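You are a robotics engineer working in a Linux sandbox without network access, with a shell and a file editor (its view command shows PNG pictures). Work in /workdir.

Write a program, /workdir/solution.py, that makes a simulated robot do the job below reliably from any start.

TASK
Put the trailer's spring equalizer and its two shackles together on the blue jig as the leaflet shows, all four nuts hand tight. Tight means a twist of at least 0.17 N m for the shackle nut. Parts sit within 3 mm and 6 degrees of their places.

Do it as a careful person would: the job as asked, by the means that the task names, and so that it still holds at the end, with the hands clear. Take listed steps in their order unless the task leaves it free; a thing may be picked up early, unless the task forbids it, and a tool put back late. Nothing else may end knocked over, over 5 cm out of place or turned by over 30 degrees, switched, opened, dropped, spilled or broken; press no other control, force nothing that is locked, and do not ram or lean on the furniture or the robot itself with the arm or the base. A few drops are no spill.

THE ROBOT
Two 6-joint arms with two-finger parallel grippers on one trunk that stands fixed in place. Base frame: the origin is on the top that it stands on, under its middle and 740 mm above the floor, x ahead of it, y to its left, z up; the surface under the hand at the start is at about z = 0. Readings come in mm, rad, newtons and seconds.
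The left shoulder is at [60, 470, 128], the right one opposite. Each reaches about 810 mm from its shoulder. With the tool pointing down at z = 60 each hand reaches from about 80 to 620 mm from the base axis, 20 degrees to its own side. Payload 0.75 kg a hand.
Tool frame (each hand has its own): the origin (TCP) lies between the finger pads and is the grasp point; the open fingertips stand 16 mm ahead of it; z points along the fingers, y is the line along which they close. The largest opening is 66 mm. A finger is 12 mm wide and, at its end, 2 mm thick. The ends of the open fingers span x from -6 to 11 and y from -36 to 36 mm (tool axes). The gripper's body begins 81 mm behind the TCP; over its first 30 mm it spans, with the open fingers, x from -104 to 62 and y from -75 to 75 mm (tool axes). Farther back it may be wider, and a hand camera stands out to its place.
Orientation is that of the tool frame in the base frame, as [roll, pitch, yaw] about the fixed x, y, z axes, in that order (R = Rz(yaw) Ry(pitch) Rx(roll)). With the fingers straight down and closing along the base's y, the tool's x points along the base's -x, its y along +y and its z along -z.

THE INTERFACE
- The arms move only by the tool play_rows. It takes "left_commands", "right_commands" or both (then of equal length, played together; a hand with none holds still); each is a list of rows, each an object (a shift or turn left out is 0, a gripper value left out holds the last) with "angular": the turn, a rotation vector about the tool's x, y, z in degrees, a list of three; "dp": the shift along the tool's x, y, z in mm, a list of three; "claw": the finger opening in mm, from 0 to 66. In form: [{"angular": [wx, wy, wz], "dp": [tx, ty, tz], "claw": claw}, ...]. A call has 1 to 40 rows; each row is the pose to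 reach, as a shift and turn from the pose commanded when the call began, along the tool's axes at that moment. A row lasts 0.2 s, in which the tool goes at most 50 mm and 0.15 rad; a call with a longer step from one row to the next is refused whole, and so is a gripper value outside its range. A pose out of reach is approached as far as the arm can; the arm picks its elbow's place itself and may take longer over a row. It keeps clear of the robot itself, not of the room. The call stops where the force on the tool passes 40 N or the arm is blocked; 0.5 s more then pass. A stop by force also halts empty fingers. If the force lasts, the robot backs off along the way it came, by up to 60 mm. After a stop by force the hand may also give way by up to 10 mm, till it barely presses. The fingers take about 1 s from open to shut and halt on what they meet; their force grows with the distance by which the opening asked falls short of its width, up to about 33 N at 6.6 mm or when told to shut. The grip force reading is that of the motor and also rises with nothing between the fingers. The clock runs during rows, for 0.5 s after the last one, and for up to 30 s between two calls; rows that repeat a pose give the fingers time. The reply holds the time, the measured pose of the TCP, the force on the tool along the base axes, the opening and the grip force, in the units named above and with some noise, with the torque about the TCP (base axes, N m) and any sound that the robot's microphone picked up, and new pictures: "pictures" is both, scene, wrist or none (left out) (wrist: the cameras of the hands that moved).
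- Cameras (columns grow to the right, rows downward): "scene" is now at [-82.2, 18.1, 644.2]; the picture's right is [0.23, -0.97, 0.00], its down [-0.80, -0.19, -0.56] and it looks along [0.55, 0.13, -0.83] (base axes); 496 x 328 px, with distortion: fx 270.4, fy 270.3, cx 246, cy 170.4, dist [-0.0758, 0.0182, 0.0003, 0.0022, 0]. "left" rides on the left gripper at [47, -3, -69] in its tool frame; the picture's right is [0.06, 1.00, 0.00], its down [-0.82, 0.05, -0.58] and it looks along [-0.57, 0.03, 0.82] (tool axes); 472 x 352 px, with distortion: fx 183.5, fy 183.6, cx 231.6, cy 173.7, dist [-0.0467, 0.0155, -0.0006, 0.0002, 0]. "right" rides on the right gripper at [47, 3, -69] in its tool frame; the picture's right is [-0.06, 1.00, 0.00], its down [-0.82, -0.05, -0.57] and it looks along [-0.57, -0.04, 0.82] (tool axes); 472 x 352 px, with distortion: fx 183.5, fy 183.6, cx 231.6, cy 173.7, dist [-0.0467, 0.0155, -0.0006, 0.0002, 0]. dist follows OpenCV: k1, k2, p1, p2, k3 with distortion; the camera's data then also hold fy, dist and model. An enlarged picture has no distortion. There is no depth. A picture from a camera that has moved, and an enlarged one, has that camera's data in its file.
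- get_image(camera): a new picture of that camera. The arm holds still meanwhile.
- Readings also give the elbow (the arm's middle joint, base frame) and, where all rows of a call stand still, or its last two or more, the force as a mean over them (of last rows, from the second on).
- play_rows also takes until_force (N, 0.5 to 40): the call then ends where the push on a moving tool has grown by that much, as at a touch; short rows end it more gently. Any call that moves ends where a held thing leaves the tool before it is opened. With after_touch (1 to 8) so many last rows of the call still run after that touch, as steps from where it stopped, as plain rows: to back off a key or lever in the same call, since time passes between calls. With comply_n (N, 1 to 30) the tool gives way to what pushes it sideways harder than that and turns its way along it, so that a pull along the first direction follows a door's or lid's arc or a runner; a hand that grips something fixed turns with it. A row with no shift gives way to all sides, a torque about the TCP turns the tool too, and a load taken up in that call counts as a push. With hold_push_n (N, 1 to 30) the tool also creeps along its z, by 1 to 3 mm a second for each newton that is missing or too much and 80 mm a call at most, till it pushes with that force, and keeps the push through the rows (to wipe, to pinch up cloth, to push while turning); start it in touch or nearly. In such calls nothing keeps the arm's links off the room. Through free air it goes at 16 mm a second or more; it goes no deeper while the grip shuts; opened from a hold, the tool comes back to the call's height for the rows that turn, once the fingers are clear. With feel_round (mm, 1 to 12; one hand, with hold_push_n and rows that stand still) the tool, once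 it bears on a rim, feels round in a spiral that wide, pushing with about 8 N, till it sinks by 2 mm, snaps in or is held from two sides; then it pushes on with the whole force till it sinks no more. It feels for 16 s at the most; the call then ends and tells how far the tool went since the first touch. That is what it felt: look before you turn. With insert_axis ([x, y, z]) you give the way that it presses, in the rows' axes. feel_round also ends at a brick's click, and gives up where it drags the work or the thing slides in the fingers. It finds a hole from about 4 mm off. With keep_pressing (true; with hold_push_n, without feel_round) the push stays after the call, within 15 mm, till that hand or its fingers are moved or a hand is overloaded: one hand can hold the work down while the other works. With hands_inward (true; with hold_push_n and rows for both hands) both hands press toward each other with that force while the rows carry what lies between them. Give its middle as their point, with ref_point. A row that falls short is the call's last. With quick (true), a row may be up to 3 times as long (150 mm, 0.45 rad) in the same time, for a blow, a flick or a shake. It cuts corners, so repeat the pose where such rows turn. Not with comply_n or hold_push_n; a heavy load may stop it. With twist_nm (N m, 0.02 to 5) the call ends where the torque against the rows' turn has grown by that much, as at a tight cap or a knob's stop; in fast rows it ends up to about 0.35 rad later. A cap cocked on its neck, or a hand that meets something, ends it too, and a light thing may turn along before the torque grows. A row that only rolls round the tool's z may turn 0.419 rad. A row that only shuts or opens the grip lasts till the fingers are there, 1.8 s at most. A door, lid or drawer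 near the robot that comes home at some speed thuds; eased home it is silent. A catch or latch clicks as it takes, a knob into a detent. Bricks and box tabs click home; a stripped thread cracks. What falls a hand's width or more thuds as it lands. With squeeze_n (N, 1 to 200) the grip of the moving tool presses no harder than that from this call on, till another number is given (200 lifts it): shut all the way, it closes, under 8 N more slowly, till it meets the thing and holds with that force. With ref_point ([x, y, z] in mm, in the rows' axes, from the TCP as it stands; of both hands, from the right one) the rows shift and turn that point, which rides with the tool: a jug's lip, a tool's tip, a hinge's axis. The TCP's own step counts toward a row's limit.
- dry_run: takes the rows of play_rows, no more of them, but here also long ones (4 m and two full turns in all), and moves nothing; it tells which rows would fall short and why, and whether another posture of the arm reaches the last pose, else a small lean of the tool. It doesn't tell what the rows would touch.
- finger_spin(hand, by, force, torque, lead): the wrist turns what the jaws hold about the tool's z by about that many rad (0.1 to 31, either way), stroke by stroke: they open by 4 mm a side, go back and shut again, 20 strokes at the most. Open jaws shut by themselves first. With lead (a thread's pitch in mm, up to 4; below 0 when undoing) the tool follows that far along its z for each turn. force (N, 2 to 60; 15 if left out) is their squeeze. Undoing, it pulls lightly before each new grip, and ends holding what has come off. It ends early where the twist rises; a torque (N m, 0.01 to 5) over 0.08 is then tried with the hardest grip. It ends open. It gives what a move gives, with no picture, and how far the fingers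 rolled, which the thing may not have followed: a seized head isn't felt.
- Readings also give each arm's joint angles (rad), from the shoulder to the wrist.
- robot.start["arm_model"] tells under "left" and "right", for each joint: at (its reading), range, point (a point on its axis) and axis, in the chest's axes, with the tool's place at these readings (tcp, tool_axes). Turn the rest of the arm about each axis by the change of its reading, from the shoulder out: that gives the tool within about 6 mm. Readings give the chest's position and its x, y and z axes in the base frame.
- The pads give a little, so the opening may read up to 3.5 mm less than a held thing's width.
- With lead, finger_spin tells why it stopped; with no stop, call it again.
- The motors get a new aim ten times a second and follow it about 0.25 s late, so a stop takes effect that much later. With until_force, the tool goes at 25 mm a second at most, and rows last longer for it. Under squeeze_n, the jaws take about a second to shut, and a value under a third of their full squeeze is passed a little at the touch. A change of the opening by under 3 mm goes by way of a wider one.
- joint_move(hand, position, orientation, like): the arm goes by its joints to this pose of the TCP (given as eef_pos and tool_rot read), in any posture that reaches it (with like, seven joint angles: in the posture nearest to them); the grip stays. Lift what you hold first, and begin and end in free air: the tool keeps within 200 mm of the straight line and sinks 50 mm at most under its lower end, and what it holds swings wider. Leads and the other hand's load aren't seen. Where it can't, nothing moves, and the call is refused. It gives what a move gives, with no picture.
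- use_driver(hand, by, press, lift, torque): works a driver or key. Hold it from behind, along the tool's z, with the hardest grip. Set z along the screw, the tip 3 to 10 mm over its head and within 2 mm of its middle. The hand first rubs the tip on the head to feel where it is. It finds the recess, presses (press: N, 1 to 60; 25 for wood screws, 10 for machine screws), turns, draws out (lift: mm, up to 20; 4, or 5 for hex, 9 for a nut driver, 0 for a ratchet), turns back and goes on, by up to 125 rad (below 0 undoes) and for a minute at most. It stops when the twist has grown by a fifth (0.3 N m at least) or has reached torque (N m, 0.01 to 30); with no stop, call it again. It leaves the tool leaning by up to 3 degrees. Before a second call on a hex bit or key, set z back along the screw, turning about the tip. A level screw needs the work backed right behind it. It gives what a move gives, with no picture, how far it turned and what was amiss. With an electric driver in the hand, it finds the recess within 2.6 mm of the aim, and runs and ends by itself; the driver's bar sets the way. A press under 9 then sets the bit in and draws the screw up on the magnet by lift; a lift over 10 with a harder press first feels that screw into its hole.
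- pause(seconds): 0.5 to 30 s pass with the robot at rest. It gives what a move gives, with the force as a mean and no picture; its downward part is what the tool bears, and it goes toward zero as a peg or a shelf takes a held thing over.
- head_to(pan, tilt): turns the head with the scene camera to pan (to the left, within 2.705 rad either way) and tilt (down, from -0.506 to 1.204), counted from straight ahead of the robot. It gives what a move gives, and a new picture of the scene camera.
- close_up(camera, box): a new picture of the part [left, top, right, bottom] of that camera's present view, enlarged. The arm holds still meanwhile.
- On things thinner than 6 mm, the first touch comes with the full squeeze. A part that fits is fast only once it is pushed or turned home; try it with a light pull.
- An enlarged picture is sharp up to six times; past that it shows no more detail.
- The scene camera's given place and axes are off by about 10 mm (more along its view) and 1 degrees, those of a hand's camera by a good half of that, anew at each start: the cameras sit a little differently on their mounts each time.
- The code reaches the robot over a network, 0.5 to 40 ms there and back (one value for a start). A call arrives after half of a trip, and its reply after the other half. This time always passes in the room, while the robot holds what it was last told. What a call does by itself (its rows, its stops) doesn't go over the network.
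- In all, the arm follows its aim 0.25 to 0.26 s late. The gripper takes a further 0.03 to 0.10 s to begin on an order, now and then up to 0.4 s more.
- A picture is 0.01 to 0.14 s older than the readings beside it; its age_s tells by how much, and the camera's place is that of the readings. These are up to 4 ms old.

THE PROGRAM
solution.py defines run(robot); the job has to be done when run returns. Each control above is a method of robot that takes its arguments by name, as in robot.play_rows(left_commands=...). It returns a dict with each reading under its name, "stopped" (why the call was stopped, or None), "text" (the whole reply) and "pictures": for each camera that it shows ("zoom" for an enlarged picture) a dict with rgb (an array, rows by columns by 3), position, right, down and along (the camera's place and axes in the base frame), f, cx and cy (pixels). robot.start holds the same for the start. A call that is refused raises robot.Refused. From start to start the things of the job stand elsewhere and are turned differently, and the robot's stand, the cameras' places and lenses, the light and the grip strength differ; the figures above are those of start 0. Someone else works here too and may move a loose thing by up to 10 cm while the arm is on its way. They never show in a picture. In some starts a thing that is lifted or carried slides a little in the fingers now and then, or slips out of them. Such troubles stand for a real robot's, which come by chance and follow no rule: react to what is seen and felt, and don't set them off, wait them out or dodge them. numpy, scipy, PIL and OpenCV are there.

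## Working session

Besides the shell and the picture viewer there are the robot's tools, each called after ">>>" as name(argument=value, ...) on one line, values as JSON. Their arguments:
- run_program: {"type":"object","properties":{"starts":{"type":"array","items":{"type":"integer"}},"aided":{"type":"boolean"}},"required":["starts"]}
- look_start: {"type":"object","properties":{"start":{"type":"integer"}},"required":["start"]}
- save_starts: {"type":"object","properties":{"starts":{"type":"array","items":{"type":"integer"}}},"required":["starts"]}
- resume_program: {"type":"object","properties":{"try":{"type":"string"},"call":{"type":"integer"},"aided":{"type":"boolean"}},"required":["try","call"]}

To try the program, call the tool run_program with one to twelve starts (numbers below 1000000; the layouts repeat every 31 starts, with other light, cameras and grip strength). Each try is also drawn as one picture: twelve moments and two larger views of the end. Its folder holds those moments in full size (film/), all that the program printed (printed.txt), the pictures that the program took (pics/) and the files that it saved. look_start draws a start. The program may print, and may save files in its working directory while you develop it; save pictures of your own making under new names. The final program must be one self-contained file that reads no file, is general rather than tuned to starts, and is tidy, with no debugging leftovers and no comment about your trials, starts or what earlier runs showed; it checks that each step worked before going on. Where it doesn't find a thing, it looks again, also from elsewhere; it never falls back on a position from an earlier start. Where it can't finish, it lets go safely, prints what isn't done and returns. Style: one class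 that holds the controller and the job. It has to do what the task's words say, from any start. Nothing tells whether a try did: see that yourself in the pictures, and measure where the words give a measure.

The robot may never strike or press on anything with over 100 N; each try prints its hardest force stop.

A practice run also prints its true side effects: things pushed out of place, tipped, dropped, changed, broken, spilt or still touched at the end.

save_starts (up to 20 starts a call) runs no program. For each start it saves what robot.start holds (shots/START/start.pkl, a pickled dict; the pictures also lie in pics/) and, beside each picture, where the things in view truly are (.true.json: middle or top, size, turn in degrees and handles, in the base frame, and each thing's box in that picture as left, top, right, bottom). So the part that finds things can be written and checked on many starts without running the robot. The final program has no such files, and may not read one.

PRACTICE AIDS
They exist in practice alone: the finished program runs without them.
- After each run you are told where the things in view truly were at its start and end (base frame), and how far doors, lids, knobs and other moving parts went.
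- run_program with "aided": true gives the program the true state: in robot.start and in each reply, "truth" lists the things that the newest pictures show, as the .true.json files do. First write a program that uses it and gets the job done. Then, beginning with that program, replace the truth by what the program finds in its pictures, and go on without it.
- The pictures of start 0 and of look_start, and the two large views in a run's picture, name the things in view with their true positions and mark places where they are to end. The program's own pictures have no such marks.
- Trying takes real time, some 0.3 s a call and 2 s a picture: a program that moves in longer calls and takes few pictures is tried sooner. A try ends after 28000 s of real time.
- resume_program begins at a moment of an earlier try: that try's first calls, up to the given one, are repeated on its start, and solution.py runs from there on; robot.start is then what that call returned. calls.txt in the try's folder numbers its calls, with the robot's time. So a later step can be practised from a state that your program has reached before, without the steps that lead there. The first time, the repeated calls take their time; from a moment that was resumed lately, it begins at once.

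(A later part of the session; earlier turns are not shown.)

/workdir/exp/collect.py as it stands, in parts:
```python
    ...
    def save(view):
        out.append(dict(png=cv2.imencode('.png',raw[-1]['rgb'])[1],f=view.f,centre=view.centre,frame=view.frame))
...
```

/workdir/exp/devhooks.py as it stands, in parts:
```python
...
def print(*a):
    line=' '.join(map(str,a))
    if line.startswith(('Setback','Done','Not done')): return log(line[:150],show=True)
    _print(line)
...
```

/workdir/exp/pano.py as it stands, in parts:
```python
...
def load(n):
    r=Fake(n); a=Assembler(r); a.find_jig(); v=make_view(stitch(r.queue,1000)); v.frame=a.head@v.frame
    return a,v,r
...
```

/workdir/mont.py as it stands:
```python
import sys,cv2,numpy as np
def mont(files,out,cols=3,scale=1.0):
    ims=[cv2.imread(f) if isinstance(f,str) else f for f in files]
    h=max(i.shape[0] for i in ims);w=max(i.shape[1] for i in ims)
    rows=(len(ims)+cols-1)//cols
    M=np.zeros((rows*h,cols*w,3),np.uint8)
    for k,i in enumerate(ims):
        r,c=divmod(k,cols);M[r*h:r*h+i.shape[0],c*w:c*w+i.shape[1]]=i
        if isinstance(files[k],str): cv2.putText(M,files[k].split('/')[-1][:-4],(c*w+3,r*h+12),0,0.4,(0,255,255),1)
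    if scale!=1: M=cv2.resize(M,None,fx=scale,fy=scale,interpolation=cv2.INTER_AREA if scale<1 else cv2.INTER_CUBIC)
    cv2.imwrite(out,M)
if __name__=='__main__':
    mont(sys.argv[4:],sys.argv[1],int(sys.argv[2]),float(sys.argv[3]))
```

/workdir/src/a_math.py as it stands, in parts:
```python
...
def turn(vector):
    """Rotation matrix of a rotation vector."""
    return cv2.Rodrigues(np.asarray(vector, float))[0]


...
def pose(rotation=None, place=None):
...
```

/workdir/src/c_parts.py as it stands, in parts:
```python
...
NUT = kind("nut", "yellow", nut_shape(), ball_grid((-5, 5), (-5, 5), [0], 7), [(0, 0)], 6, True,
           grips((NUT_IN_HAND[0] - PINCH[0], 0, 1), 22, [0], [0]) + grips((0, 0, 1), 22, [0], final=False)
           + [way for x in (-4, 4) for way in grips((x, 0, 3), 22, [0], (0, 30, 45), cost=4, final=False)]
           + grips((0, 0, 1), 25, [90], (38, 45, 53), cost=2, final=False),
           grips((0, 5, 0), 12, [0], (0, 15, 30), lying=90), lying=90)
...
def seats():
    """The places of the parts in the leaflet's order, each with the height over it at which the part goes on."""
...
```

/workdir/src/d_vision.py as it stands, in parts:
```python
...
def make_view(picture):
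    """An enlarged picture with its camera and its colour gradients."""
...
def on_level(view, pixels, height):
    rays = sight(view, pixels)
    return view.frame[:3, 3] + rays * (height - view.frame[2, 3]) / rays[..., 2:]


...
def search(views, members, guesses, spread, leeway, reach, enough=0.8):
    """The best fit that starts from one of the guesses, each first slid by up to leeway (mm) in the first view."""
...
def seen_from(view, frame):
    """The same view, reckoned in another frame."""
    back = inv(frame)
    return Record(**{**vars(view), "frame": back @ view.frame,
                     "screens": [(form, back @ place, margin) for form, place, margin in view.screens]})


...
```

```bash
cd /workdir && cat runs/039_start26/printed.txt | head -40; sed -n 625,700p runs/039_start26/calls.txt | cut -c1-200; ls runs/039_start26/pics | tail -150 | tr '\n' ' ' | head -c 1500
```

```text
Setback: the fingers missed the nut.
Setback: the right arm did not get there (stopped in row 9 (right hand): the arm was blocked (upper arm on something outside); the commanded pose is now the measured one).
Setback: the right arm did not get there (stopped in row 9 (right hand): the arm was blocked (upper arm on something outside); the commanded pose is now the measured one).
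Setback: the right arm did not get there (stopped in row 9 (right hand): the arm was blocked (upper arm on something outside); the commanded pose is now the measured one).
Setback: the right arm did not get there (stopped in row 9 (right hand): the arm was blocked (upper arm on something outside); the commanded pose is now the measured one).
Setback: the right arm did not get there (stopped in row 9 (right hand): the arm was blocked (upper arm on something outside); the commanded pose is now the measured one).
Setback: the right arm did not get there (stopped in row 9 (right hand): the arm was blocked (upper arm on something outside); the commanded pose is now the measured one).
Setback: the right arm did not get there (stopped in row 9 (right hand): the arm was blocked (upper arm on something outside); the commanded pose is now the measured one).
Setback: the right arm did not get there (stopped in row 9 (right hand): the arm was blocked (upper arm on something outside); the commanded pose is now the measured one).
Setback: the right arm did not get there (stopped in row 9 (right hand): the arm was blocked (upper arm on something outside); the commanded pose is now the measured one).
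Setback: the right arm did not get there (stopped in row 9 (right hand): the arm was blocked (upper arm on something outside); the commanded pose is now the measured one).
Setback: the right arm did not get there (stopped in row 9 (right hand): the arm was blocked (upper arm on something outside); the commanded pose is now the measured one).
Not done: still to be put on are nut, nut.
625 985.3 s play_rows
626 988.6 s play_rows
627 988.6 s close_up
628 989.9 s play_rows
629 994.6 s play_rows
630 995.8 s play_rows
631 996.5 s play_rows
632 1000.2 s play_rows
633 1000.2 s close_up
634 1001.6 s play_rows
635 1006.3 s play_rows
636 1007.0 s play_rows
637 1007.8 s play_rows
638 1009.9 s play_rows
639 1010.6 s play_rows
640 1011.3 s play_rows
641 1012.2 s play_rows
642 1012.9 s play_rows
643 1012.9 s close_up
644 1014.4 s play_rows
645 1015.7 s play_rows
646 1017.5 s play_rows
647 1017.5 s close_up
648 1020.1 s play_rows
649 1020.8 s joint_move
650 1020.8 s close_up
651 1023.6 s play_rows
652 1023.6 s close_up
653 1026.9 s play_rows
654 1026.9 s close_up
655 1029.2 s play_rows
656 1030.3 s play_rows
657 1031.6 s play_rows
658 1032.7 s play_rows
659 1033.9 s play_rows
660 1034.6 s play_rows
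661 1036.2 s pause
662 1037.4 s play_rows
663 1038.9 s play_rows
664 1043.5 s play_rows
665 1044.5 s head_to
666 1044.5 s close_up
667 1044.5 s close_up
668 1044.5 s close_up
669 1044.5 s close_up
670 1044.5 s close_up
671 1044.6 s close_up
672 1044.6 s close_up
673 1044.6 s close_up
674 1044.6 s close_up
675 1044.6 s close_up
676 1044.7 s close_up
677 1044.7 s close_up
678 1044.7 s close_up
679 1048.1 s head_to
680 1048.1 s close_up
681 1048.2 s close_up
682 1048.2 s close_up
683 1048.2 s close_up
684 1048.2 s close_up
685 1048.2 s close_up
686 1048.2 s close_up
687 1048.2 s close_up
688 1048.3 s close_up
689 1048.3 s close_up
690 1048.3 s close_up
691 1048.3 s close_up
692 1048.3 s close_up
693 1051.4 s head_to
694 1051.4 s close_up
695 1051.4 s close_up
696 1051.4 s close_up
697 1051.4 s close_up
698 1051.5 s close_up
699 1051.5 s close_up
700 1051.5 s close_up
891_zoom.json 891_zoom.png 892_zoom.json 892_zoom.png 893_zoom.json 893_zoom.png 894_zoom.json 894_zoom.png 895_zoom.json 895_zoom.png 896_zoom.json 896_zoom.png 898_zoom.json 898_zoom.png 900_zoom.json 900_zoom.png 902_zoom.json 902_zoom.png 904_zoom.json 904_zoom.png 906_zoom.json 906_zoom.png 908_zoom.json 908_zoom.png 911_zoom.json 911_zoom.png 913_zoom.json 913_zoom.png 915_zoom.json 915_zoom.png 917_zoom.json 917_zoom.png 919_zoom.json 919_zoom.png 925_scene.json 925_scene.png 926_zoom.json 926_zoom.png 927_zoom.json 927_zoom.png 928_zoom.json 928_zoom.png 929_zoom.json 929_zoom.png 930_zoom.json 930_zoom.png 931_zoom.json 931_zoom.png 932_zoom.json 932_zoom.png 933_zoom.json 933_zoom.png 934_zoom.json 934_zoom.png 935_zoom.json 935_zoom.png 936_zoom.json 936_zoom.png 937_zoom.json 937_zoom.png 938_zoom.json 938_zoom.png 939_scene.json 939_scene.png 940_zoom.json 940_zoom.png 941_zoom.json 941_zoom.png 942_zoom.json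 942_zoom.png 943_zoom.json 943_zoom.png 944_zoom.json 944_zoom.png 945_zoom.json 945_zoom.png 946_zoom.json 946_zoom.png 947_zoom.json 947_zoom.png 948_zoom.json 948_zoom.png 949_zoom.json 949_zoom.png 950_zoom.json 950_zoom.png 951_zoom.json 951_zoom.png 952_zoom.json 952_zoom.png 953_scene.json 953_scene.png 954_zoom.json 954_zoom.png 955_zoom.json 955_zoom.png 956_zoom.json 956_zoom.png 957_zoom.json 957_zoom.png 958_zoom.json 958_zoom.png 959_zoom.json 959_zoom.png 960_zoom.json 960_zoom.png 961_zoom.json 961_zoom.png 962_zoom.json 962_zoom.png 963_zoom.
```

```bash
cd /workdir && ls runs/039_start26/pics | grep -E '^6[0-9][0-9]_.*png' | tr '\n' ' '; cat > /tmp/m.py <<'E'
import sys,glob,os
from PIL import Image, ImageDraw
run=sys.argv[1]; ns=sys.argv[2:]
ims=[]
for n in ns:
    f=glob.glob(f'/workdir/runs/{run}/pics/{n}_*.png')[0]
    im=Image.open(f).convert('RGB'); im=im.resize((560,int(560*im.height/im.width)))
    ImageDraw.Draw(im).text((5,5),n,fill=(255,0,0)); ims.append(im)
W=3; H=(len(ims)+W-1)//W; h=max(i.height for i in ims)
o=Image.new('RGB',(560*W,h*H))
for k,i in enumerate(ims): o.paste(i,(560*(k%W),h*(k//W)))
o.save('/tmp/m.png')
E
cat exp/ends.py | head -30
```

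```text
602_zoom.png 605_zoom.png 614_zoom.png 616_zoom.png 626_zoom.png 634_zoom.png 636_zoom.png 637_zoom.png 638_zoom.png 641_zoom.png 643_zoom.png 649_zoom.png 656_zoom.png 662_zoom.png 668_zoom.png 675_zoom.png 681_zoom.png 692_zoom.png 696_zoom.png 699_zoom.png import sys,cv2,glob,numpy as np
T=[]
for r in sys.argv[1:]:
    im=cv2.imread(sorted(glob.glob(f'runs/{r}/film/*.png'))[-1]); f=im.astype(float)+5
    b=cv2.GaussianBlur(np.log(f[...,0]**2/f[...,1]/f[...,2]).clip(.6,None),(0,0),28); y,x=np.unravel_index(b.argmax(),b.shape); y=max(y,75)
    c=cv2.resize(im[y-75:y+40,x-80:x+80],(557,400),interpolation=cv2.INTER_CUBIC); c=np.clip(c*min(2.,120/c.mean()),0,255).astype(np.uint8)
    cv2.putText(c,r,(5,20),0,.7,(255,0,255),2); T.append(c)
while len(T)%2: T.append(0*T[0])
cv2.imwrite('/tmp/ends.png',np.vstack([np.hstack(T[i:i+2]) for i in range(0,len(T),2)]))
```

```bash
cd /workdir && cat runs/039_start26/pics/643_zoom.json; echo; grep -n close_up runs/039_start26/calls.txt | awk '{print $1}' | cut -d: -f2 > /tmp/cu.txt; ls runs/039_start26/pics/*_zoom.png | sed 's/.*\///; s/_zoom.png//' | sort -n > /tmp/pz.txt; wc -l /tmp/cu.txt /tmp/pz.txt; paste /tmp/cu.txt /tmp/pz.txt | awk '$1>560 && $1<670' | tr '\n' ';'
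```

```text
{"position": [283.8, 56.0, 180.0], "right": [-0.6828, -0.7303, -0.0179], "down": [-0.5847, 0.5317, 0.6127], "along": [-0.438, 0.4289, -0.7901], "f": 654.1, "cx": 157.9, "cy": 281.2, "age_s": 0.106}
 726 /tmp/cu.txt
 726 /tmp/pz.txt
1452 total
568	614;570	616;579	626;587	634;589	636;590	637;591	638;594	641;596	643;602	649;608	656;614	662;620	668;627	675;633	681;643	692;647	696;650	699;652	701;654	703;666	715;667	716;668	717;669	718;
```

```bash
cd /workdir && python3 /tmp/m.py 039_start26 675 681 692 696 699 701 703 && python3 exp/ends.py 039_start23 039_start24 039_start25 039_start26
```

```text
(no output)
```

View /tmp/m.png

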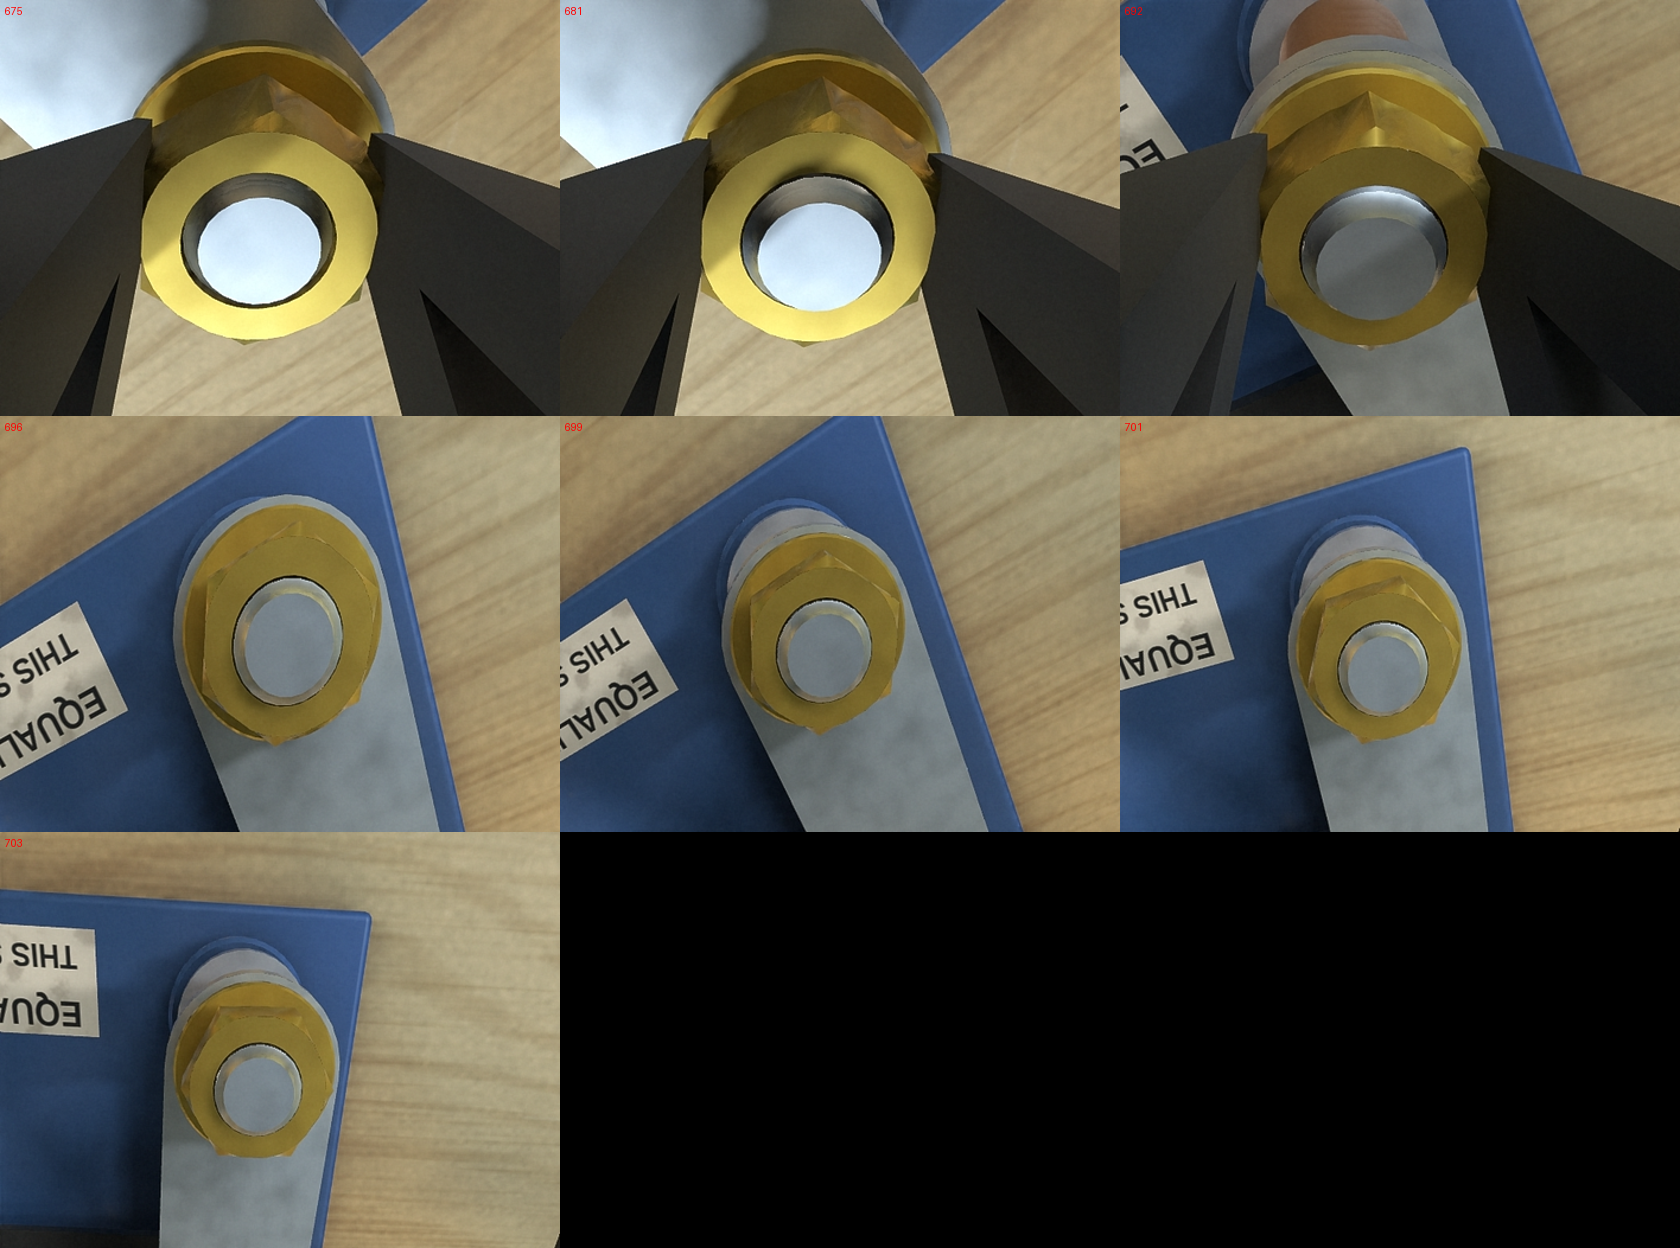

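View /tmp/ends.png

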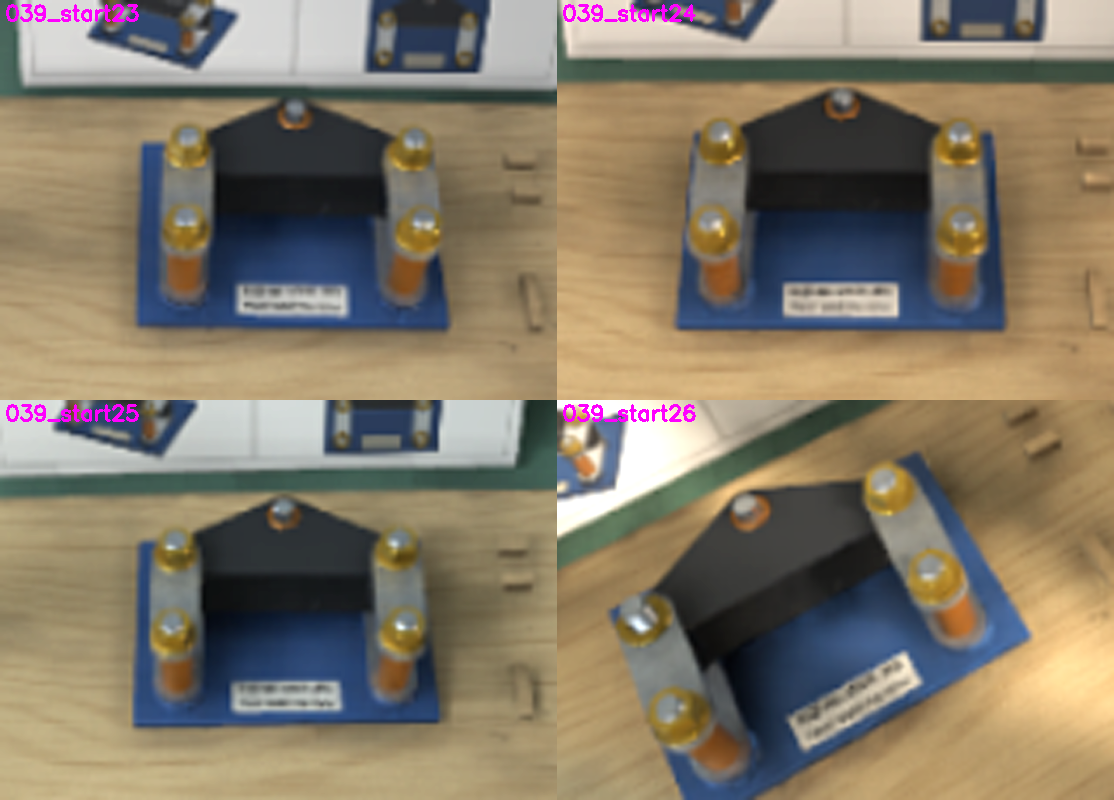

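```bash
cd /workdir && cat src/d_vision.py | sed -n 1,206p; grep -n "def seats" -A22 src/c_parts.py; grep -n "NUT" src/c_parts.py src/d_wsurvey.py; grep -n "TABLE" src/*.py; cat dev.py | head -60
```

```text
# ---------------------------------------------------------------- matching shapes to pictures

PIXEL_ORIGIN = 0.5
TABLE_SIGHT = np.array([(-0.88, -0.62), (0.88, 0.43)])  # the corners of a panorama, as slopes


def camera_frame(picture):
    axes = np.array([picture[key] for key in ("right", "down", "along")]).T
    return pose(Rotation.from_matrix(axes).as_matrix(), picture["position"])


def make_view(picture):
    """An enlarged picture with its camera and its colour gradients."""
    rgb = np.asarray(picture["rgb"], np.float32)
    smooth = cv2.GaussianBlur(rgb, (0, 0), 0.8)
    gx, gy = (cv2.Sobel(smooth, cv2.CV_32F, dx, 1 - dx, scale=1 / 8) for dx in (1, 0))
    grain = np.percentile(norm(gx[::3, ::3], axis=2), 30)
    faint = 2.0 * grain + 0.025 * cv2.GaussianBlur(rgb.mean(2), (0, 0), 3) + 0.3
    return Record(rgb=smooth, gx=gx, gy=gy, faint=faint.astype(np.float32), frame=camera_frame(picture), f=picture["f"],
                  centre=np.array([picture["cx"], picture["cy"]]) - PIXEL_ORIGIN,
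                  size=np.array(rgb.shape[1::-1]), screens=[])


def stitch(pictures, f):
    """One picture out of enlarged ones of the same camera; later ones lie on top."""
    low, high = TABLE_SIGHT * f
    rgb = np.zeros((*np.round(high - low).astype(int)[::-1], 3), np.uint8)
    for picture in pictures:
        scale = f / picture["f"]
        shift = (PIXEL_ORIGIN - np.array([picture["cx"], picture["cy"]])) * scale - low - PIXEL_ORIGIN
        cv2.warpAffine(np.asarray(picture["rgb"], np.uint8), np.c_[scale * np.eye(2), shift], rgb.shape[1::-1], rgb,
                       cv2.INTER_LINEAR, cv2.BORDER_TRANSPARENT)
    return {**pictures[0], "rgb": rgb, "f": f, "cx": -low[0], "cy": -low[1]}


def project(view, points):
    local = (points - view.frame[:3, 3]) @ view.frame[:3, :3]
    return view.centre + view.f * local[..., :2] / np.maximum(local[..., 2:], 1.0)


def sight(view, pixels):
    """Unit rays through pixels."""
    flat = (np.asarray(pixels, float) - view.centre) / view.f
    return unit(flat @ view.frame[:3, :2].T + view.frame[:3, 2])


def on_level(view, pixels, height):
    rays = sight(view, pixels)
    return view.frame[:3, 3] + rays * (height - view.frame[2, 3]) / rays[..., 2:]


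def sample(image, pixels):
    """Values of an image at a table (rows, columns, 2) of places."""
    return cv2.remap(image, pixels.astype(np.float32), None, cv2.INTER_LINEAR)


def outline(view, form, frame, screens=(), spacing=3.0):
    """The edge points of a shape that show in a view: places, pixels and normals in the picture."""
    eye = apply(inv(frame), view.frame[:3, 3])
    towards = eye - form.edges[:, :3]
    front_a, front_b = (np.einsum("ij,ij->i", towards, form.edges[:, k:k + 3]) > 0 for k in (6, 9))
    edges = form.edges[(front_a != front_b) | (front_a & form.creased)]
    points = apply(frame, edges[:, :3])
    pixels = project(view, points)
    normals = unit(project(view, points + 0.1 * edges[:, 3:6] @ frame[:3, :3].T) - pixels) @ [[0, 1], [-1, 0]]
    keep = np.flatnonzero(((pixels > 3) & (pixels < view.size - 4)).all(1))
    cells = (pixels[keep] / spacing).astype(int)
    keep = keep[np.unique(cells[:, 0] * 4096 + cells[:, 1], return_index=True)[1]]
    keep = keep[~hidden(form, eye, edges[keep, :3], -0.12)]
    for other, other_frame, margin in screens:
        back = inv(other_frame)
        keep = keep[~hidden(other, apply(back, view.frame[:3, 3]), apply(back, points[keep]), margin)]
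    return points[keep], pixels[keep], normals[keep]


def edge_strength(view, pixels, normals):
    """Colour gradient across the normals (n, 2) at pixels (n, m, 2), and how sure an edge that is (0 to 1)."""
    normals = normals.astype(np.float32)
    across = sample(view.gx, pixels) * normals[:, :1, None] + sample(view.gy, pixels) * normals[:, 1:, None]
    power = np.einsum("ijk,ijk->ij", across, across)
    return np.sqrt(power), power / (power + sample(view.faint, pixels) ** 2 + 1e-6)


def edges_near(view, pixels, normals, reach, count=4):
    """The clearest edges along each normal: their distances in pixels and their weights."""
    steps = np.arange(-np.ceil(reach) - 1, np.ceil(reach) + 1.1)
    strength, sure = edge_strength(view, pixels[:, None] + normals[:, None] * steps[:, None], normals)
    before, here, after = strength[:, :-2], strength[:, 1:-1], strength[:, 2:]
    weight = np.where((here > before) & (here >= after), sure[:, 1:-1], 0)
    weight *= np.sqrt(here / (here.max(1, keepdims=True) + 1e-6))
    offset = steps[1:-1] + np.clip(0.5 * (after - before) / np.maximum(2 * here - before - after, 1e-6), -0.5, 0.5)
    best = np.argsort(-weight, axis=1)[:, :count]
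    return np.take_along_axis(offset, best, 1), np.take_along_axis(weight, best, 1)


def direction_maps(view):
    """Two images: how sure an edge each pixel is, times the cosine and sine of twice its direction."""
    if not hasattr(view, "directions"):
        xx, yy, xy = (np.einsum("ijk,ijk->ij", a, b) for a, b in
                      ((view.gx, view.gx), (view.gy, view.gy), (view.gx, view.gy)))
        view.directions = np.dstack([xx - yy, 2 * xy]) / (xx + yy + 2 * view.faint ** 2)[..., None]
    return view.directions


def edge_stencil(pixels, normals, size):
    """A small image whose product with the direction maps sums to the mean agreement of these edge points."""
    stencil = np.zeros((size[1], size[0], 2), np.float32)
    columns, rows = np.clip(np.round(pixels).astype(int), 0, np.subtract(size, 1)).T
    stencil[rows, columns] = np.c_[2 * normals[:, 0] ** 2 - 1, 2 * normals.prod(1)] / max(len(pixels), 12)
    return stencil


def slide(view, form, frame, reach, screens=(), blur=1.0):
    """Shift a shape across the view by up to reach (mm) to where it fits best: the frame and its score."""
    points, pixels, normals = outline(view, form, frame, screens)
    if len(points) < 12:
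        return frame, 0.0
    depth = 1 / np.mean(1 / ((points - view.frame[:3, 3]) @ view.frame[:3, 2]))
    span = int(min(reach * view.f / depth, 90)) + 1
    low, high = np.floor(pixels.min(0)).astype(int), np.ceil(pixels.max(0)).astype(int) + 1
    stencil = edge_stencil(pixels - low, normals, high - low)
    padded = cv2.copyMakeBorder(direction_maps(view), span, span, span, span, cv2.BORDER_CONSTANT)
    scores = cv2.matchTemplate(padded[low[1]:high[1] + 2 * span, low[0]:high[0] + 2 * span], stencil, cv2.TM_CCORR)
    _, score, _, where = cv2.minMaxLoc(cv2.GaussianBlur(scores, (0, 0), blur))
    return shifted(frame, view.frame[:3, :2] @ (np.array(where) - span) * depth / view.f), score


def fit(views, members, frame, spread, reach=2.0, expected=None, rounds=3):
    """Fit a rigid group of shapes, members = [(shape, its frame in the group)], to the edges in the views.

    The group is expected at a frame, within spread (six deviations, or their covariance). Edges are sought
    up to reach (mm) from the outline. The result holds the frame, what the pictures tell about it
    (information), the number of outline points in view and the share of them that lie on an edge.
    """
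    expected = frame if expected is None else expected
    prior = inv(spread) if np.ndim(spread) == 2 else np.diag(1 / np.square(spread))
    result = Record(frame=frame, information=np.zeros((6, 6)), count=0, score=0.0)
    for _ in range(rounds):
        found = []
        for view in views:
            for index, (form, local) in enumerate(members):
                others = [(f, frame @ l, 0.3) for k, (f, l) in enumerate(members) if k != index]
                points, pixels, normals = outline(view, form, frame @ local, view.screens + others)
                if len(points) == 0:
                    continue
                scale = view.f / ((points - view.frame[:3, 3]) @ view.frame[:3, 2])
                slope = np.c_[normals, -np.sum(normals * (pixels - view.centre), 1) / view.f]
                slope = slope @ view.frame[:3, :3].T * scale[:, None]
                span = np.clip(reach * np.median(scale), 2.5, 30)
                found.append((np.c_[slope, np.cross(points - frame[:3, 3], slope)],
                              *edges_near(view, pixels, normals, span), np.full(len(points), span),
                              np.maximum(0.6, 0.12 * scale)))
        if not found:
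            break
        slope, offset, weight, span, sharp = (np.concatenate(column) for column in zip(*found))
        pull, step = gap(frame, expected), np.zeros(6)
        for shrink in np.geomspace(0.5, 0.15, 8):
            width = np.maximum(span * shrink, sharp)
            miss = offset - (slope @ step)[:, None]
            belief = weight * np.exp(-0.5 * (miss / width[:, None]) ** 2)
            total = belief.sum(1) + 1e-9
            trust = total / (total + 0.25) / (3 * width) ** 2
            information = slope.T @ (slope * trust[:, None])
            step = np.linalg.solve(information + prior,
                                   slope.T @ (trust * (belief * offset).sum(1) / total) + prior @ pull)
        frame, reach = nudged(frame, step), reach * 0.45
        on_edge = (weight * np.exp(-0.5 * (miss / (1.7 * sharp[:, None])) ** 2)).max(1)
        result = Record(frame=frame, information=information, count=len(slope), score=float(on_edge.mean()))
    return result


def search(views, members, guesses, spread, leeway, reach, enough=0.8):
    """The best fit that starts from one of the guesses, each first slid by up to leeway (mm) in the first view."""
    best = None
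    for guess in guesses:
        form, local = members[0]
        moved, _ = slide(views[0], form, guess @ local, leeway, views[0].screens, blur=2.0)
        found = fit(views, members, moved @ inv(local), spread, reach, guess, rounds=3 + (reach > 2) + (reach > 5))
        if best is None or found.score > best.score:
            best = found
        if best.score > enough:
            break
    return best


def seen_from(view, frame):
    """The same view, reckoned in another frame."""
    back = inv(frame)
    return Record(**{**vars(view), "frame": back @ view.frame,
                     "screens": [(form, back @ place, margin) for form, place, margin in view.screens]})


def blue_plates(view):
    """Places and headings of the blue patches that are about as large as the jig."""
    red, green, blue = np.moveaxis(view.rgb + 5, 2, 0)
    blueness = np.log(blue * blue / (red * green))
    plates = []
    for level in np.percentile(blueness, 99) * np.array([0.7, 0.55, 0.85]):
        mask = cv2.morphologyEx((blueness > level).astype(np.uint8), cv2.MORPH_OPEN, np.ones((3, 3)))
        for contour in cv2.findContours(mask, cv2.RETR_EXTERNAL, cv2.CHAIN_APPROX_SIMPLE)[0]:
            middle, sides, angle = cv2.minAreaRect(on_level(view, contour[:, 0], PLATE_TOP)[:, :2].astype(np.float32))
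            misfit = abs(np.sort(sides) - (JIG.high - JIG.low)[:2]).max()
            if misfit < 50:
                plates.append((misfit, (*middle, 0), wrap((angle + 90 * (sides[0] > sides[1])) * DEG, np.pi)))
    return [plate[1:] for plate in sorted(plates)]
181:def seats():
182-    """The places of the parts in the leaflet's order, each with the height over it at which the part goes on."""
183-    shoulder, tips = PLATE_TOP + LINK_PLATE, PLATE_TOP + LINK_HEIGHT
184-    bolts, pairs = [(x, y) for x in BOLT_X for y in BOLT_Y], [(np.mean(BOLT_X), y) for y in BOLT_Y]
185-    steps = [(LINK, pairs, PLATE_TOP, PLATE_TOP + 6), (BUSHING, [(PIN_X, 0)], shoulder, JIG.high[2]),
186-             (BUSHING, bolts, shoulder, tips), (EQUALIZER, [(BOLT_X[0], 0)], shoulder, tips),
187-             (STRAP, pairs, shoulder + 44, tips), (WASHER, bolts, shoulder + 50, tips),
188-             (NUT, bolts, shoulder + 53, tips)]
189-    frames = [(sort, pose(None, (x, y, foot - sort.shape.low[2])), top - foot)
190-              for sort, places, foot, top in steps for x, y in places]
191-    return [Record(kind=sort, frame=frame, seen=frame, entry=entry, final=True) for sort, frame, entry in frames]
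192-
193-
194-def top_of(part):
195-    return apply(part.frame, part.kind.shape.edges[:, :3])[:, 2].max()
196-
197-
198-def coincide(part, other):
199-    """Whether a part takes up much of the same room as another."""
200-    rim = apply(inv(other.frame) @ part.frame, part.kind.shape.edges[::3, :3])
201-    return np.mean(shape_distance(other.kind.shape, rim) < 2.5) > 0.3
202-
203-
src/c_parts.py:8:NUT_IN_HAND = np.array([0.7, 0, 14.5])
src/c_parts.py:137:NUT = kind("nut", "yellow", nut_shape(), ball_grid((-5, 5), (-5, 5), [0], 7), [(0, 0)], 6, True,
src/c_parts.py:138:           grips((NUT_IN_HAND[0] - PINCH[0], 0, 1), 22, [0], [0]) + grips((0, 0, 1), 22, [0], final=False)
src/c_parts.py:142:KINDS = [LINK, BUSHING, EQUALIZER, STRAP, WASHER, NUT]
src/c_parts.py:188:             (NUT, bolts, shoulder + 53, tips)]
src/c_parts.py:156:TABLE = shape(block(-50, 720, -620, 620, -1, 0, 100))
src/d_vision.py:5:TABLE_SIGHT = np.array([(-0.88, -0.62), (0.88, 0.43)])  # the corners of a panorama, as slopes
src/d_vision.py:27:    low, high = TABLE_SIGHT * f
src/h_see.py:17:        tile = np.ptp(TABLE_SIGHT, axis=0) / (4, 3)
src/h_see.py:18:        boxes = [TABLE_SIGHT[0] + tile * np.add(corner, [[-0.04], [1.04]]) for corner in product(range(4), range(3))]
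src/h_see.py:19:        return make_view(stitch([self.enlarge(camera, np.c_[box, [1, 1]]) for box in [TABLE_SIGHT] + boxes], f))
src/h_see.py:34:            wide = make_view(self.enlarge("scene", np.c_[TABLE_SIGHT, [1, 1]]))
src/h_see.py:121:                found = find_parts(view, [sort for sort in KINDS if self.missing(sort)], (TABLE, self.base))
import glob,pickle,time,sys
_src=''.join(open(f).read() for f in sorted(glob.glob('/workdir/src/[a-y]_*.py')))
exec(compile(_src,'/workdir/all.py','exec')); open('/workdir/all.py','w').write(_src)
from mont import mont
np.set_printoptions(precision=2,suppress=True,linewidth=170)
def draw(view,items,scale=2,screens=None,gain=1.0):
    im=cv2.resize(np.clip(view.rgb[...,::-1]*gain,0,255).astype(np.uint8),None,fx=scale,fy=scale,interpolation=cv2.INTER_CUBIC)
    for k,(form,fr,*col) in enumerate(items):
        _,px,_=outline(view,form,fr,view.screens if screens is None else screens)
        for u,v in (px+0.5)*scale-0.5:
            im[int(round(v)),int(round(u))]=col[0] if col else (0,0,255)
    return im
def shape_ba(make,par,obs,iters=5,reach=1.5,fixed=(),spread=(5,5,5,.05,.05,.05),verbose=True,psig=1.0):
    """obs: list of Record(views, frame); make(**par)->shape. Edge counts must not depend on par: nearest-sample matching is used."""
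    from scipy.spatial import cKDTree
    names=[k for k in par if k not in fixed]
    for it in range(iters):
        S=make(**par); Ss=[make(**{**par,k:par[k]+0.01}) for k in names]
        D=[]
        for s2 in Ss:
            if len(s2.edges)==len(S.edges): D.append((s2.edges[:,:3]-S.edges[:,:3])/0.01)
            else:
                j=cKDTree(np.c_[s2.edges[:,:3],s2.edges[:,3:]*20]).query(np.c_[S.edges[:,:3],S.edges[:,3:]*20])[1]
                d=s2.edges[j,:3]-S.edges[:,:3]; d-=S.edges[:,3:6]*np.sum(d*S.edges[:,3:6],1)[:,None]; D.append(d/0.01)
        D=np.array(D); tree=cKDTree(S.edges[:,:3])
        H=np.eye(len(names))/psig**2; g=np.zeros(len(names)); sc=[]
        for o in obs:
            r=fit(o.views,[(S,np.eye(4))],o.frame,getattr(o,'spread',spread),reach,rounds=2,expected=getattr(o,'expected',None)); o.frame=r.frame; o.score=r.score; sc.append(r.score)
            A=np.zeros((6+len(names),)*2); b=np.zeros(6+len(names)); A[:6,:6]=np.diag(1/np.square(getattr(o,'spread',spread)))
            if hasattr(o,'expected'): b[:6]=A[:6,:6]@gap(o.frame,o.expected)
            for v in o.views:
                P,px,n=outline(v,S,o.frame,v.screens)
                if len(P)<5: continue
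                scale=v.f/((P-v.frame[:3,3])@v.frame[:3,2])
                sl=np.c_[n,-np.sum(n*(px-v.centre),1)/v.f]@v.frame[:3,:3].T*scale[:,None]
                idx=tree.query(apply(inv(o.frame),P))[1]
                J=np.c_[sl,np.cross(P-o.frame[:3,3],sl),np.einsum('kij,ij->ik',D[:,idx],sl@o.frame[:3,:3])]
                span=np.clip(reach*np.median(scale),2.5,30)
                off,w=edges_near(v,px,n,span); wd=np.maximum(span*0.35,np.maximum(.6,.12*scale))
                be=w*np.exp(-.5*(off/wd[:,None])**2); tot=be.sum(1)+1e-9; tr=tot/(tot+.25)/(3*wd)**2
                A+=J.T@(J*tr[:,None]); b+=J.T@(tr*(be*off).sum(1)/tot)
            K=A[6:,:6]@inv(A[:6,:6]); H+=A[6:,6:]-K@A[:6,6:]; g+=b[6:]-K@b[:6]
        d=np.linalg.solve(H,g)*1.3
        for k,x in zip(names,d): par[k]+=x
    if verbose: print('score %.2f'%np.mean(sc),{k:(round(float(par[k]),2),round(float(s),2)) for k,s in zip(names,np.sqrt(np.diag(inv(H))))})
    return par
def state(run,n):
    import io,zlib
    class U(pickle.Unpickler):
        def persistent_load(s,n): return next(k for k in KINDS if k.name==n)
    ns=sorted(int(f.split('/')[-1][:-4]) for f in glob.glob(f'/workdir/runs/{run}/state/*.pkl')); n=max(k for k in ns if k<=n)
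    a=Assembler.__new__(Assembler); vars(a).update(U(io.BytesIO(zlib.decompress(open(f'/workdir/runs/{run}/state/{n}.pkl','rb').read()))).load()); vars(a).setdefault("fruitless",0); return a
```

```bash
cd /workdir && sed -n 1,180p src/c_parts.py; cat runs/039_start26/*.txt | grep -v -E "play_rows|close_up|head_to|joint_move|pause|Setback" | head -30; ls runs/039_start26
```

```text
# ---------------------------------------------------------------- the hand, the jig and the parts
# Lengths are in mm. The jig's frame has its origin on the table under the middle of the blue plate,
# x towards the leaflet and z up.

PINCH = np.array([3.5, 0, 12])
NUT_IN_HAND = np.array([0.7, 0, 14.5])
WIDE_OPEN = 66.0
TIGHT_TWIST = 0.17  # N m
BOARD_TOP, PLATE_TOP = 9.0, 19.0
BOLT_X, BOLT_Y, PIN_X = (10.0, -56.0), (73.0, -73.0), 50.0
LINK_PLATE, LINK_HEIGHT, HALF_SPAN = 15.0, 83.0, 33.0


def finger_section(z, side, width):
    """The four corners of a finger's cross section, in the tool's frame."""
    left, right, inner, outer = (np.interp(z, [-81, -34, 16], ends) for ends in
                                 ([-19, -18.3, -1.55], [19, 18.6, 8.55], [5, 4.5, -0.07], [25, 24.5, 1.5]))
    return np.array([(x, side * (y + width / 2), z) for x in (left, right) for y in (inner, outer)])


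@lru_cache(maxsize=16)
def fingers(width):
    solids = [hull(np.concatenate([finger_section(z, side, width) for z in (16, -34, -60)]), 0.5) for side in (-1, 1)]
    form = shape(*solids)
    tips = form.edges[:, 2] > -14
    form.edges, form.creased = form.edges[tips], form.creased[tips]
    return form


@lru_cache(maxsize=16)
def hand_balls(width):
    """The hand and wrist as balls (x, y, z, radius) in the tool's frame; the last is the camera."""
    balls = []
    for side in (-1, 1):
        for z in (16, 10, 3, -5, -14, -24, -34, -46, -58, -70):
            corners = finger_section(z, side, width)
            balls += [(*p, 0) for p in np.r_[corners, (corners[:2] + corners[2:]) / 2]]
    balls += [(x, y, -96, 19) for x in (-18, 18) for y in (-62, -37, -12, 12, 37, 62)]
    balls += [(-50, 0, -125, 22), (-82, -11, -118, 27), (-82, 11, -118, 27)]
    balls += [(0, 0, z, 42) for z in (-135, -170, -205)]
    return np.array(balls + [(52, 0, -72, 15)])


def ball_grid(xs, ys, zs, radius):
    return np.array([(x, y, z, radius) for x in xs for y in ys for z in zs], float)


def pin(x, low, high, radius=7.0, chamfer=1.4):
    return solid([(x, 0)], [(radius, low), (radius, high - chamfer), (radius - chamfer, high)], spacing=1.0)


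def link_shape():
    ends = (-HALF_SPAN, HALF_SPAN)
    return shape(solid([(x, 0) for x in ends], [(16, 9), (16, LINK_PLATE)]),
                 *[rod(x, 0, 11.5, 0, 9) for x in ends], *[pin(x, LINK_PLATE, LINK_HEIGHT) for x in ends])


def equalizer_shape():
    """Three tubes between two thin plates, without the edges along which they merge."""
    centres = np.array([(0, BOLT_Y[0]), (0, BOLT_Y[1]), (PIN_X - BOLT_X[0], 0)])
    out = 16.1 * unit([centres[0, 1], centres[2, 0]])
    left = np.array([centres[2] + out, centres[0] + out, centres[0] - [11.35, 0]])
    core, holes = np.r_[left, left[::-1] * [1, -1]], [(x, y, 11.55) for x, y in centres]
    plates = [solid(core, [(0, z), (0, z + 3)], holes, rounded=False) for z in (-22, 19)]
    tubes = [rod(x, y, 16.1, -22, 22, bore) for x, y, bore in holes]
    filled = solid(core, [(0, -30), (0, 30)], rounded=False)
    for body in plates + tubes:
        from_centre = norm(body.edges[:, None, :2] - centres, axis=2).min(1)
        merged = (solid_distance(filled, body.edges[:, :3]) < -0.1) & (abs(body.edges[:, 2]) > 21.9)
        body.edges = body.edges[from_centre > 16 if len(body.core) > 1 else (from_centre < 14) | ~merged]
    return shape(*plates, *tubes)


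def nut_shape(chamfer=1.0):
    """A hexagon whose corners are turned off towards its round faces."""
    prism = solid(12.7 * circle(6), [(0, -6), (0, 6)], [(0, 0, 7.4)], rounded=False, spacing=1.0)
    core = rod(0, 0, 10.9, -6, 6)
    core.edges = core.edges[abs(core.edges[:, 2]) > 5.99]
    beyond = np.maximum(0, norm(prism.edges[:, :2], axis=1) - 11)
    prism.edges[:, 2] *= 1 - chamfer * beyond / 6
    return shape(prism, core)


def grips(point, width, headings, tilts=(0, 15, 30, 38, 45, 53), cost=0.0, spare=22, final=True, lying=0):
    """Ways to pinch a point of an upright or lying part from above.

    The hand is turned to each heading, then tilted about the line along which it closes.
    A grip that isn't final only serves to stand the part somewhere else.
    """
    rotations = [(turn(-X * lying * DEG) @ turn(Z * a * DEG) @ turn(Y * (np.pi + tilt * DEG)), tilt)
                 for a in headings for tilt in sorted({*tilts, *np.negative(tilts)})]
    return [Record(frame=pose(rotation, point) @ pose(None, -PINCH), width=width, opening=width + spare,
                   cost=cost + (tilt / 30) ** 2, final=final) for rotation, tilt in rotations]


def kind(name, colour, form, balls, holes, turns, two_sided, ways, towing=(), lying=None,
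         drop=0.0, speed=300.0, droop=0.0):
    """A kind of part. It looks the same after each of so many turns about z and, if two sided, upside down.

    It rests upright or tipped about x by the angle lying. It is carried at speed, makes the shoulder droop (rad)
    and is let go at the height drop over its seat. The towing grips serve where there is no room for the others.
    """
    symmetries = [pose(turn(Z * 2 * np.pi * k / turns) @ turn(X * np.pi * flip))
                  for flip in range(1 + two_sided) for k in range(turns)]
    rests = [turn(Z * yaw * DEG) for yaw in range(0, 360 // turns, 15)]
    if lying:
        rests += [turn(Z * yaw * DEG) @ turn(X * lying * DEG) for yaw in range(0, 180 if two_sided else 360, 15)]
    return Record(name=name, colour=colour, shape=form, balls=balls, symmetries=np.array(symmetries), rests=rests,
                  grips=ways, towing=towing, drop=drop, speed=speed, droop=droop,
                  feet=np.array([(x, y, form.low[2]) for x, y in holes]))


ENDS = [(-HALF_SPAN, 0), (HALF_SPAN, 0)]
LINK = kind("link", "grey", link_shape(),
            np.r_[ball_grid((-33, 0, 33), [0], [14], 16), ball_grid((-33, 33), [0], (36, 50, 63, 76), 8)],
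            ENDS, 2, False, grips((HALF_SPAN, 0, 62), 14, (90, 270)),
            grips((0, 6, 12), 6, (0, 180), (0, 15, 30), lying=90), lying=98, speed=240, droop=0.004)
BUSHING = kind("bushing", "yellow", shape(rod(0, 0, 11, -22, 22, 7.5)), ball_grid([0], [0], (-12, 0, 12), 12),
               [(0, 0)], 24, True, grips((0, 0, 8), 22, [0]),
               grips((0, 0, 0), 22, [90], (0, 15), lying=90) + grips((0, 0, 0), 43, [0], spare=16, lying=90), lying=90)
EQUALIZER = kind("equalizer", "grey", equalizer_shape(),
                 np.r_[ball_grid([0], np.linspace(-73, 73, 7), (-8, 8), 17), ball_grid([20], (-36, 36), (-8, 8), 17),
                       ball_grid([40], [0], (-8, 8), 17)],
                 [(0, BOLT_Y[0]), (0, BOLT_Y[1]), (PIN_X - BOLT_X[0], 0)], 1, True,
                 grips((10, 0, 15), 43, (90, 270), (0, 8, 15), spare=9),
                 [way for y in BOLT_Y
                  for way in grips((0, y, 14), 32, np.sign(y) * 14 + np.r_[90, 270], (0, 15, 30, 45))],
                 drop=25, speed=190, droop=0.016)
STRAP = kind("strap", "grey", shape(solid(ENDS, [(16, -3), (16, 3)], [(x, y, 7.6) for x, y in ENDS])),
             ball_grid((-42, -21, 0, 21, 42), (-10, 10), [0], 5), ENDS, 2, True,
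             grips((0, 0, 0), 32, [0], (0, 15, 30)) + grips((0, 0, 2), 32, [0], (0, 15), cost=3), drop=2)
WASHER = kind("washer", "yellow", shape(rod(0, 0, 14.5, -1.5, 1.5, 8.0)), ball_grid((-8, 8), (-8, 8), [0], 4),
              [(0, 0)], 24, True,
              grips((0, 0, 0.5), 29, [0], (0, 8, 15, 30)) + grips((0, 0, 2.5), 29, [0], (0, 8), cost=3), drop=4)
NUT = kind("nut", "yellow", nut_shape(), ball_grid((-5, 5), (-5, 5), [0], 7), [(0, 0)], 6, True,
           grips((NUT_IN_HAND[0] - PINCH[0], 0, 1), 22, [0], [0]) + grips((0, 0, 1), 22, [0], final=False)
           + [way for x in (-4, 4) for way in grips((x, 0, 3), 22, [0], (0, 30, 45), cost=4, final=False)]
           + grips((0, 0, 1), 25, [90], (38, 45, 53), cost=2, final=False),
           grips((0, 5, 0), 12, [0], (0, 15, 30), lying=90), lying=90)
KINDS = [LINK, BUSHING, EQUALIZER, STRAP, WASHER, NUT]

JIG = shape(block(-79.6, 79.6, -104.5, 104.5, PLATE_TOP - 9, PLATE_TOP),
            block(-72.96, -48.67, -37.19, 37.19, PLATE_TOP, PLATE_TOP + 0.05),
            *[rod(x, y, 17.17, PLATE_TOP, PLATE_TOP + 6.1, 13.85) for x in BOLT_X for y in BOLT_Y],
            rod(PIN_X, 0, 15.1, PLATE_TOP, PLATE_TOP + 15.1), pin(PIN_X, PLATE_TOP + 15.1, PLATE_TOP + 67.2, 6.95, 1))
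JIG_TOP = shape(JIG.solids[1], *JIG.solids[-2:])  # its label and its pin
BOARD = shape(block(-195, 135, -400, 400, BOARD_TOP - 0.5, BOARD_TOP, spacing=3))
PEGS = shape(*[rod(x, y, 5.25, BOARD_TOP, BOARD_TOP + 14) for x, y in
               ((-15, 320), (-75, 320), (-135, 320), (-155, 260), (-155, 195), (-155, 130))])
RESTS = shape(*[block(-76, -34, y - 6, y + 6, 0, 17) for y in (-165, -220, -275, -330)],
              *[block(30, 80, y - 12, y + 12, 0, 19) for y in (-175, -240)])
LEAFLET = shape(hull([(x, y, z) for x, z in ((155, 0), (300, 0), (207, 330), (300, 330)) for y in (-221, 221)], 50))
GROUND = shape(block(-195, 135, -400, 400, -20, BOARD_TOP - 3, 500), block(-900, 900, -900, 900, -200, -3, 500))
TABLE = shape(block(-50, 720, -620, 620, -1, 0, 100))
MAST = hull([(x - z / 4, y, z) for x, y in 30 * circle(8) for z in (0, 480)], 20)
ROBOT = shape(rod(0, 0, 55, 0, 15), MAST, *[rod(60, side, 68, 0, 150) for side in (-470, 470)],
              *[hull([(60 + x, side + y, z) for x, y in 110 * circle(8, np.pi / 8) for z in (0, 8)], 20)
                for side in (-470, 470)])
KEEP_OUT = shape(solid([(0, 0)], [(46, 0), (58, 30), (58, 54)]), MAST,
                 *[solid([(104, side - 30), (104, side + 30), (41, side + 46), (0, side), (41, side - 46)],
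                         [(41, 0), (68, 36), (68, 88)]) for side in (-470, 470)])


def level(places):
    """The height of what lies under places: a rest, the jig's plate, the board or the table."""
    flat = np.asarray(places)[..., :2]
    blocks = [*RESTS.solids, JIG.solids[0], BOARD]
    inside = [((body.low[:2] < flat) & (flat < body.high[:2])).all(-1) for body in blocks]
    return np.select(inside, [body.high[2] for body in blocks], 0.0)


def sunk(form, frame):
    """The point of a shape that is deepest in the ground, and how deep; below zero if it is in the air."""
    rim = apply(frame, form.edges[:, :3])
    depths = level(rim) - rim[:, 2]
    return rim[depths.argmax()], depths.max()


Not done: still to be put on are nut, nut.
calls.txt
film
film.png
pics
printed.txt
solution.py
```

```bash
cd /workdir && cat > /tmp/t.py <<'E'
from dev import *
import json
S=seats()[-1]; print('entry',S.entry,S.frame[2,3])
T=[]
for n,uv in ((696,(288,640-416)),(699,(825-560,652-416)),(701,(1383-1120,668-416)),(703,(258,1088-832))):
    p=json.load(open(f'runs/039_start26/pics/{n}_zoom.json')); p['rgb']=cv2.imread(f'runs/039_start26/pics/{n}_zoom.png')[...,::-1]
    v=make_view(p); uv=np.array(uv)*v.size[0]/560
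    row=[]
    for z in range(83,119,5):
        c=on_level(v,uv,z+6)-6*Z
        r=search([seen_from(v,pose(None,c))],[(NUT.shape,np.eye(4))],[pose(turn(Z*y)) for y in (0,.35,-.35)],(2,2,2,.03,.03,.05),3,2.0)
        row.append(f'{z}->{(c[2]+r.frame[2,3]):.1f}:{r.score:.2f}')
    print(n,v.frame[2,3],' '.join(row))
E
./py /tmp/t.py
```

```text
entry 15.0 93.0
696 221.1 83->81.4:0.32 88->88.6:0.27 93->92.5:0.30 98->103.3:0.50 103->105.2:0.56 108->105.7:0.56 113->107.9:0.52 118->121.4:0.55
699 232.1 83->81.2:0.31 88->88.5:0.31 93->93.7:0.29 98->102.8:0.48 103->105.2:0.61 108->106.1:0.61 113->107.1:0.58 118->120.4:0.35
701 229.0 83->82.6:0.32 88->87.9:0.28 93->94.3:0.29 98->104.7:0.55 103->105.7:0.60 108->106.2:0.61 113->108.2:0.56 118->115.0:0.37
703 229.7 83->82.8:0.35 88->88.6:0.27 93->93.8:0.32 98->103.0:0.44 103->106.0:0.61 108->106.7:0.60 113->107.1:0.60 118->117.2:0.38
```

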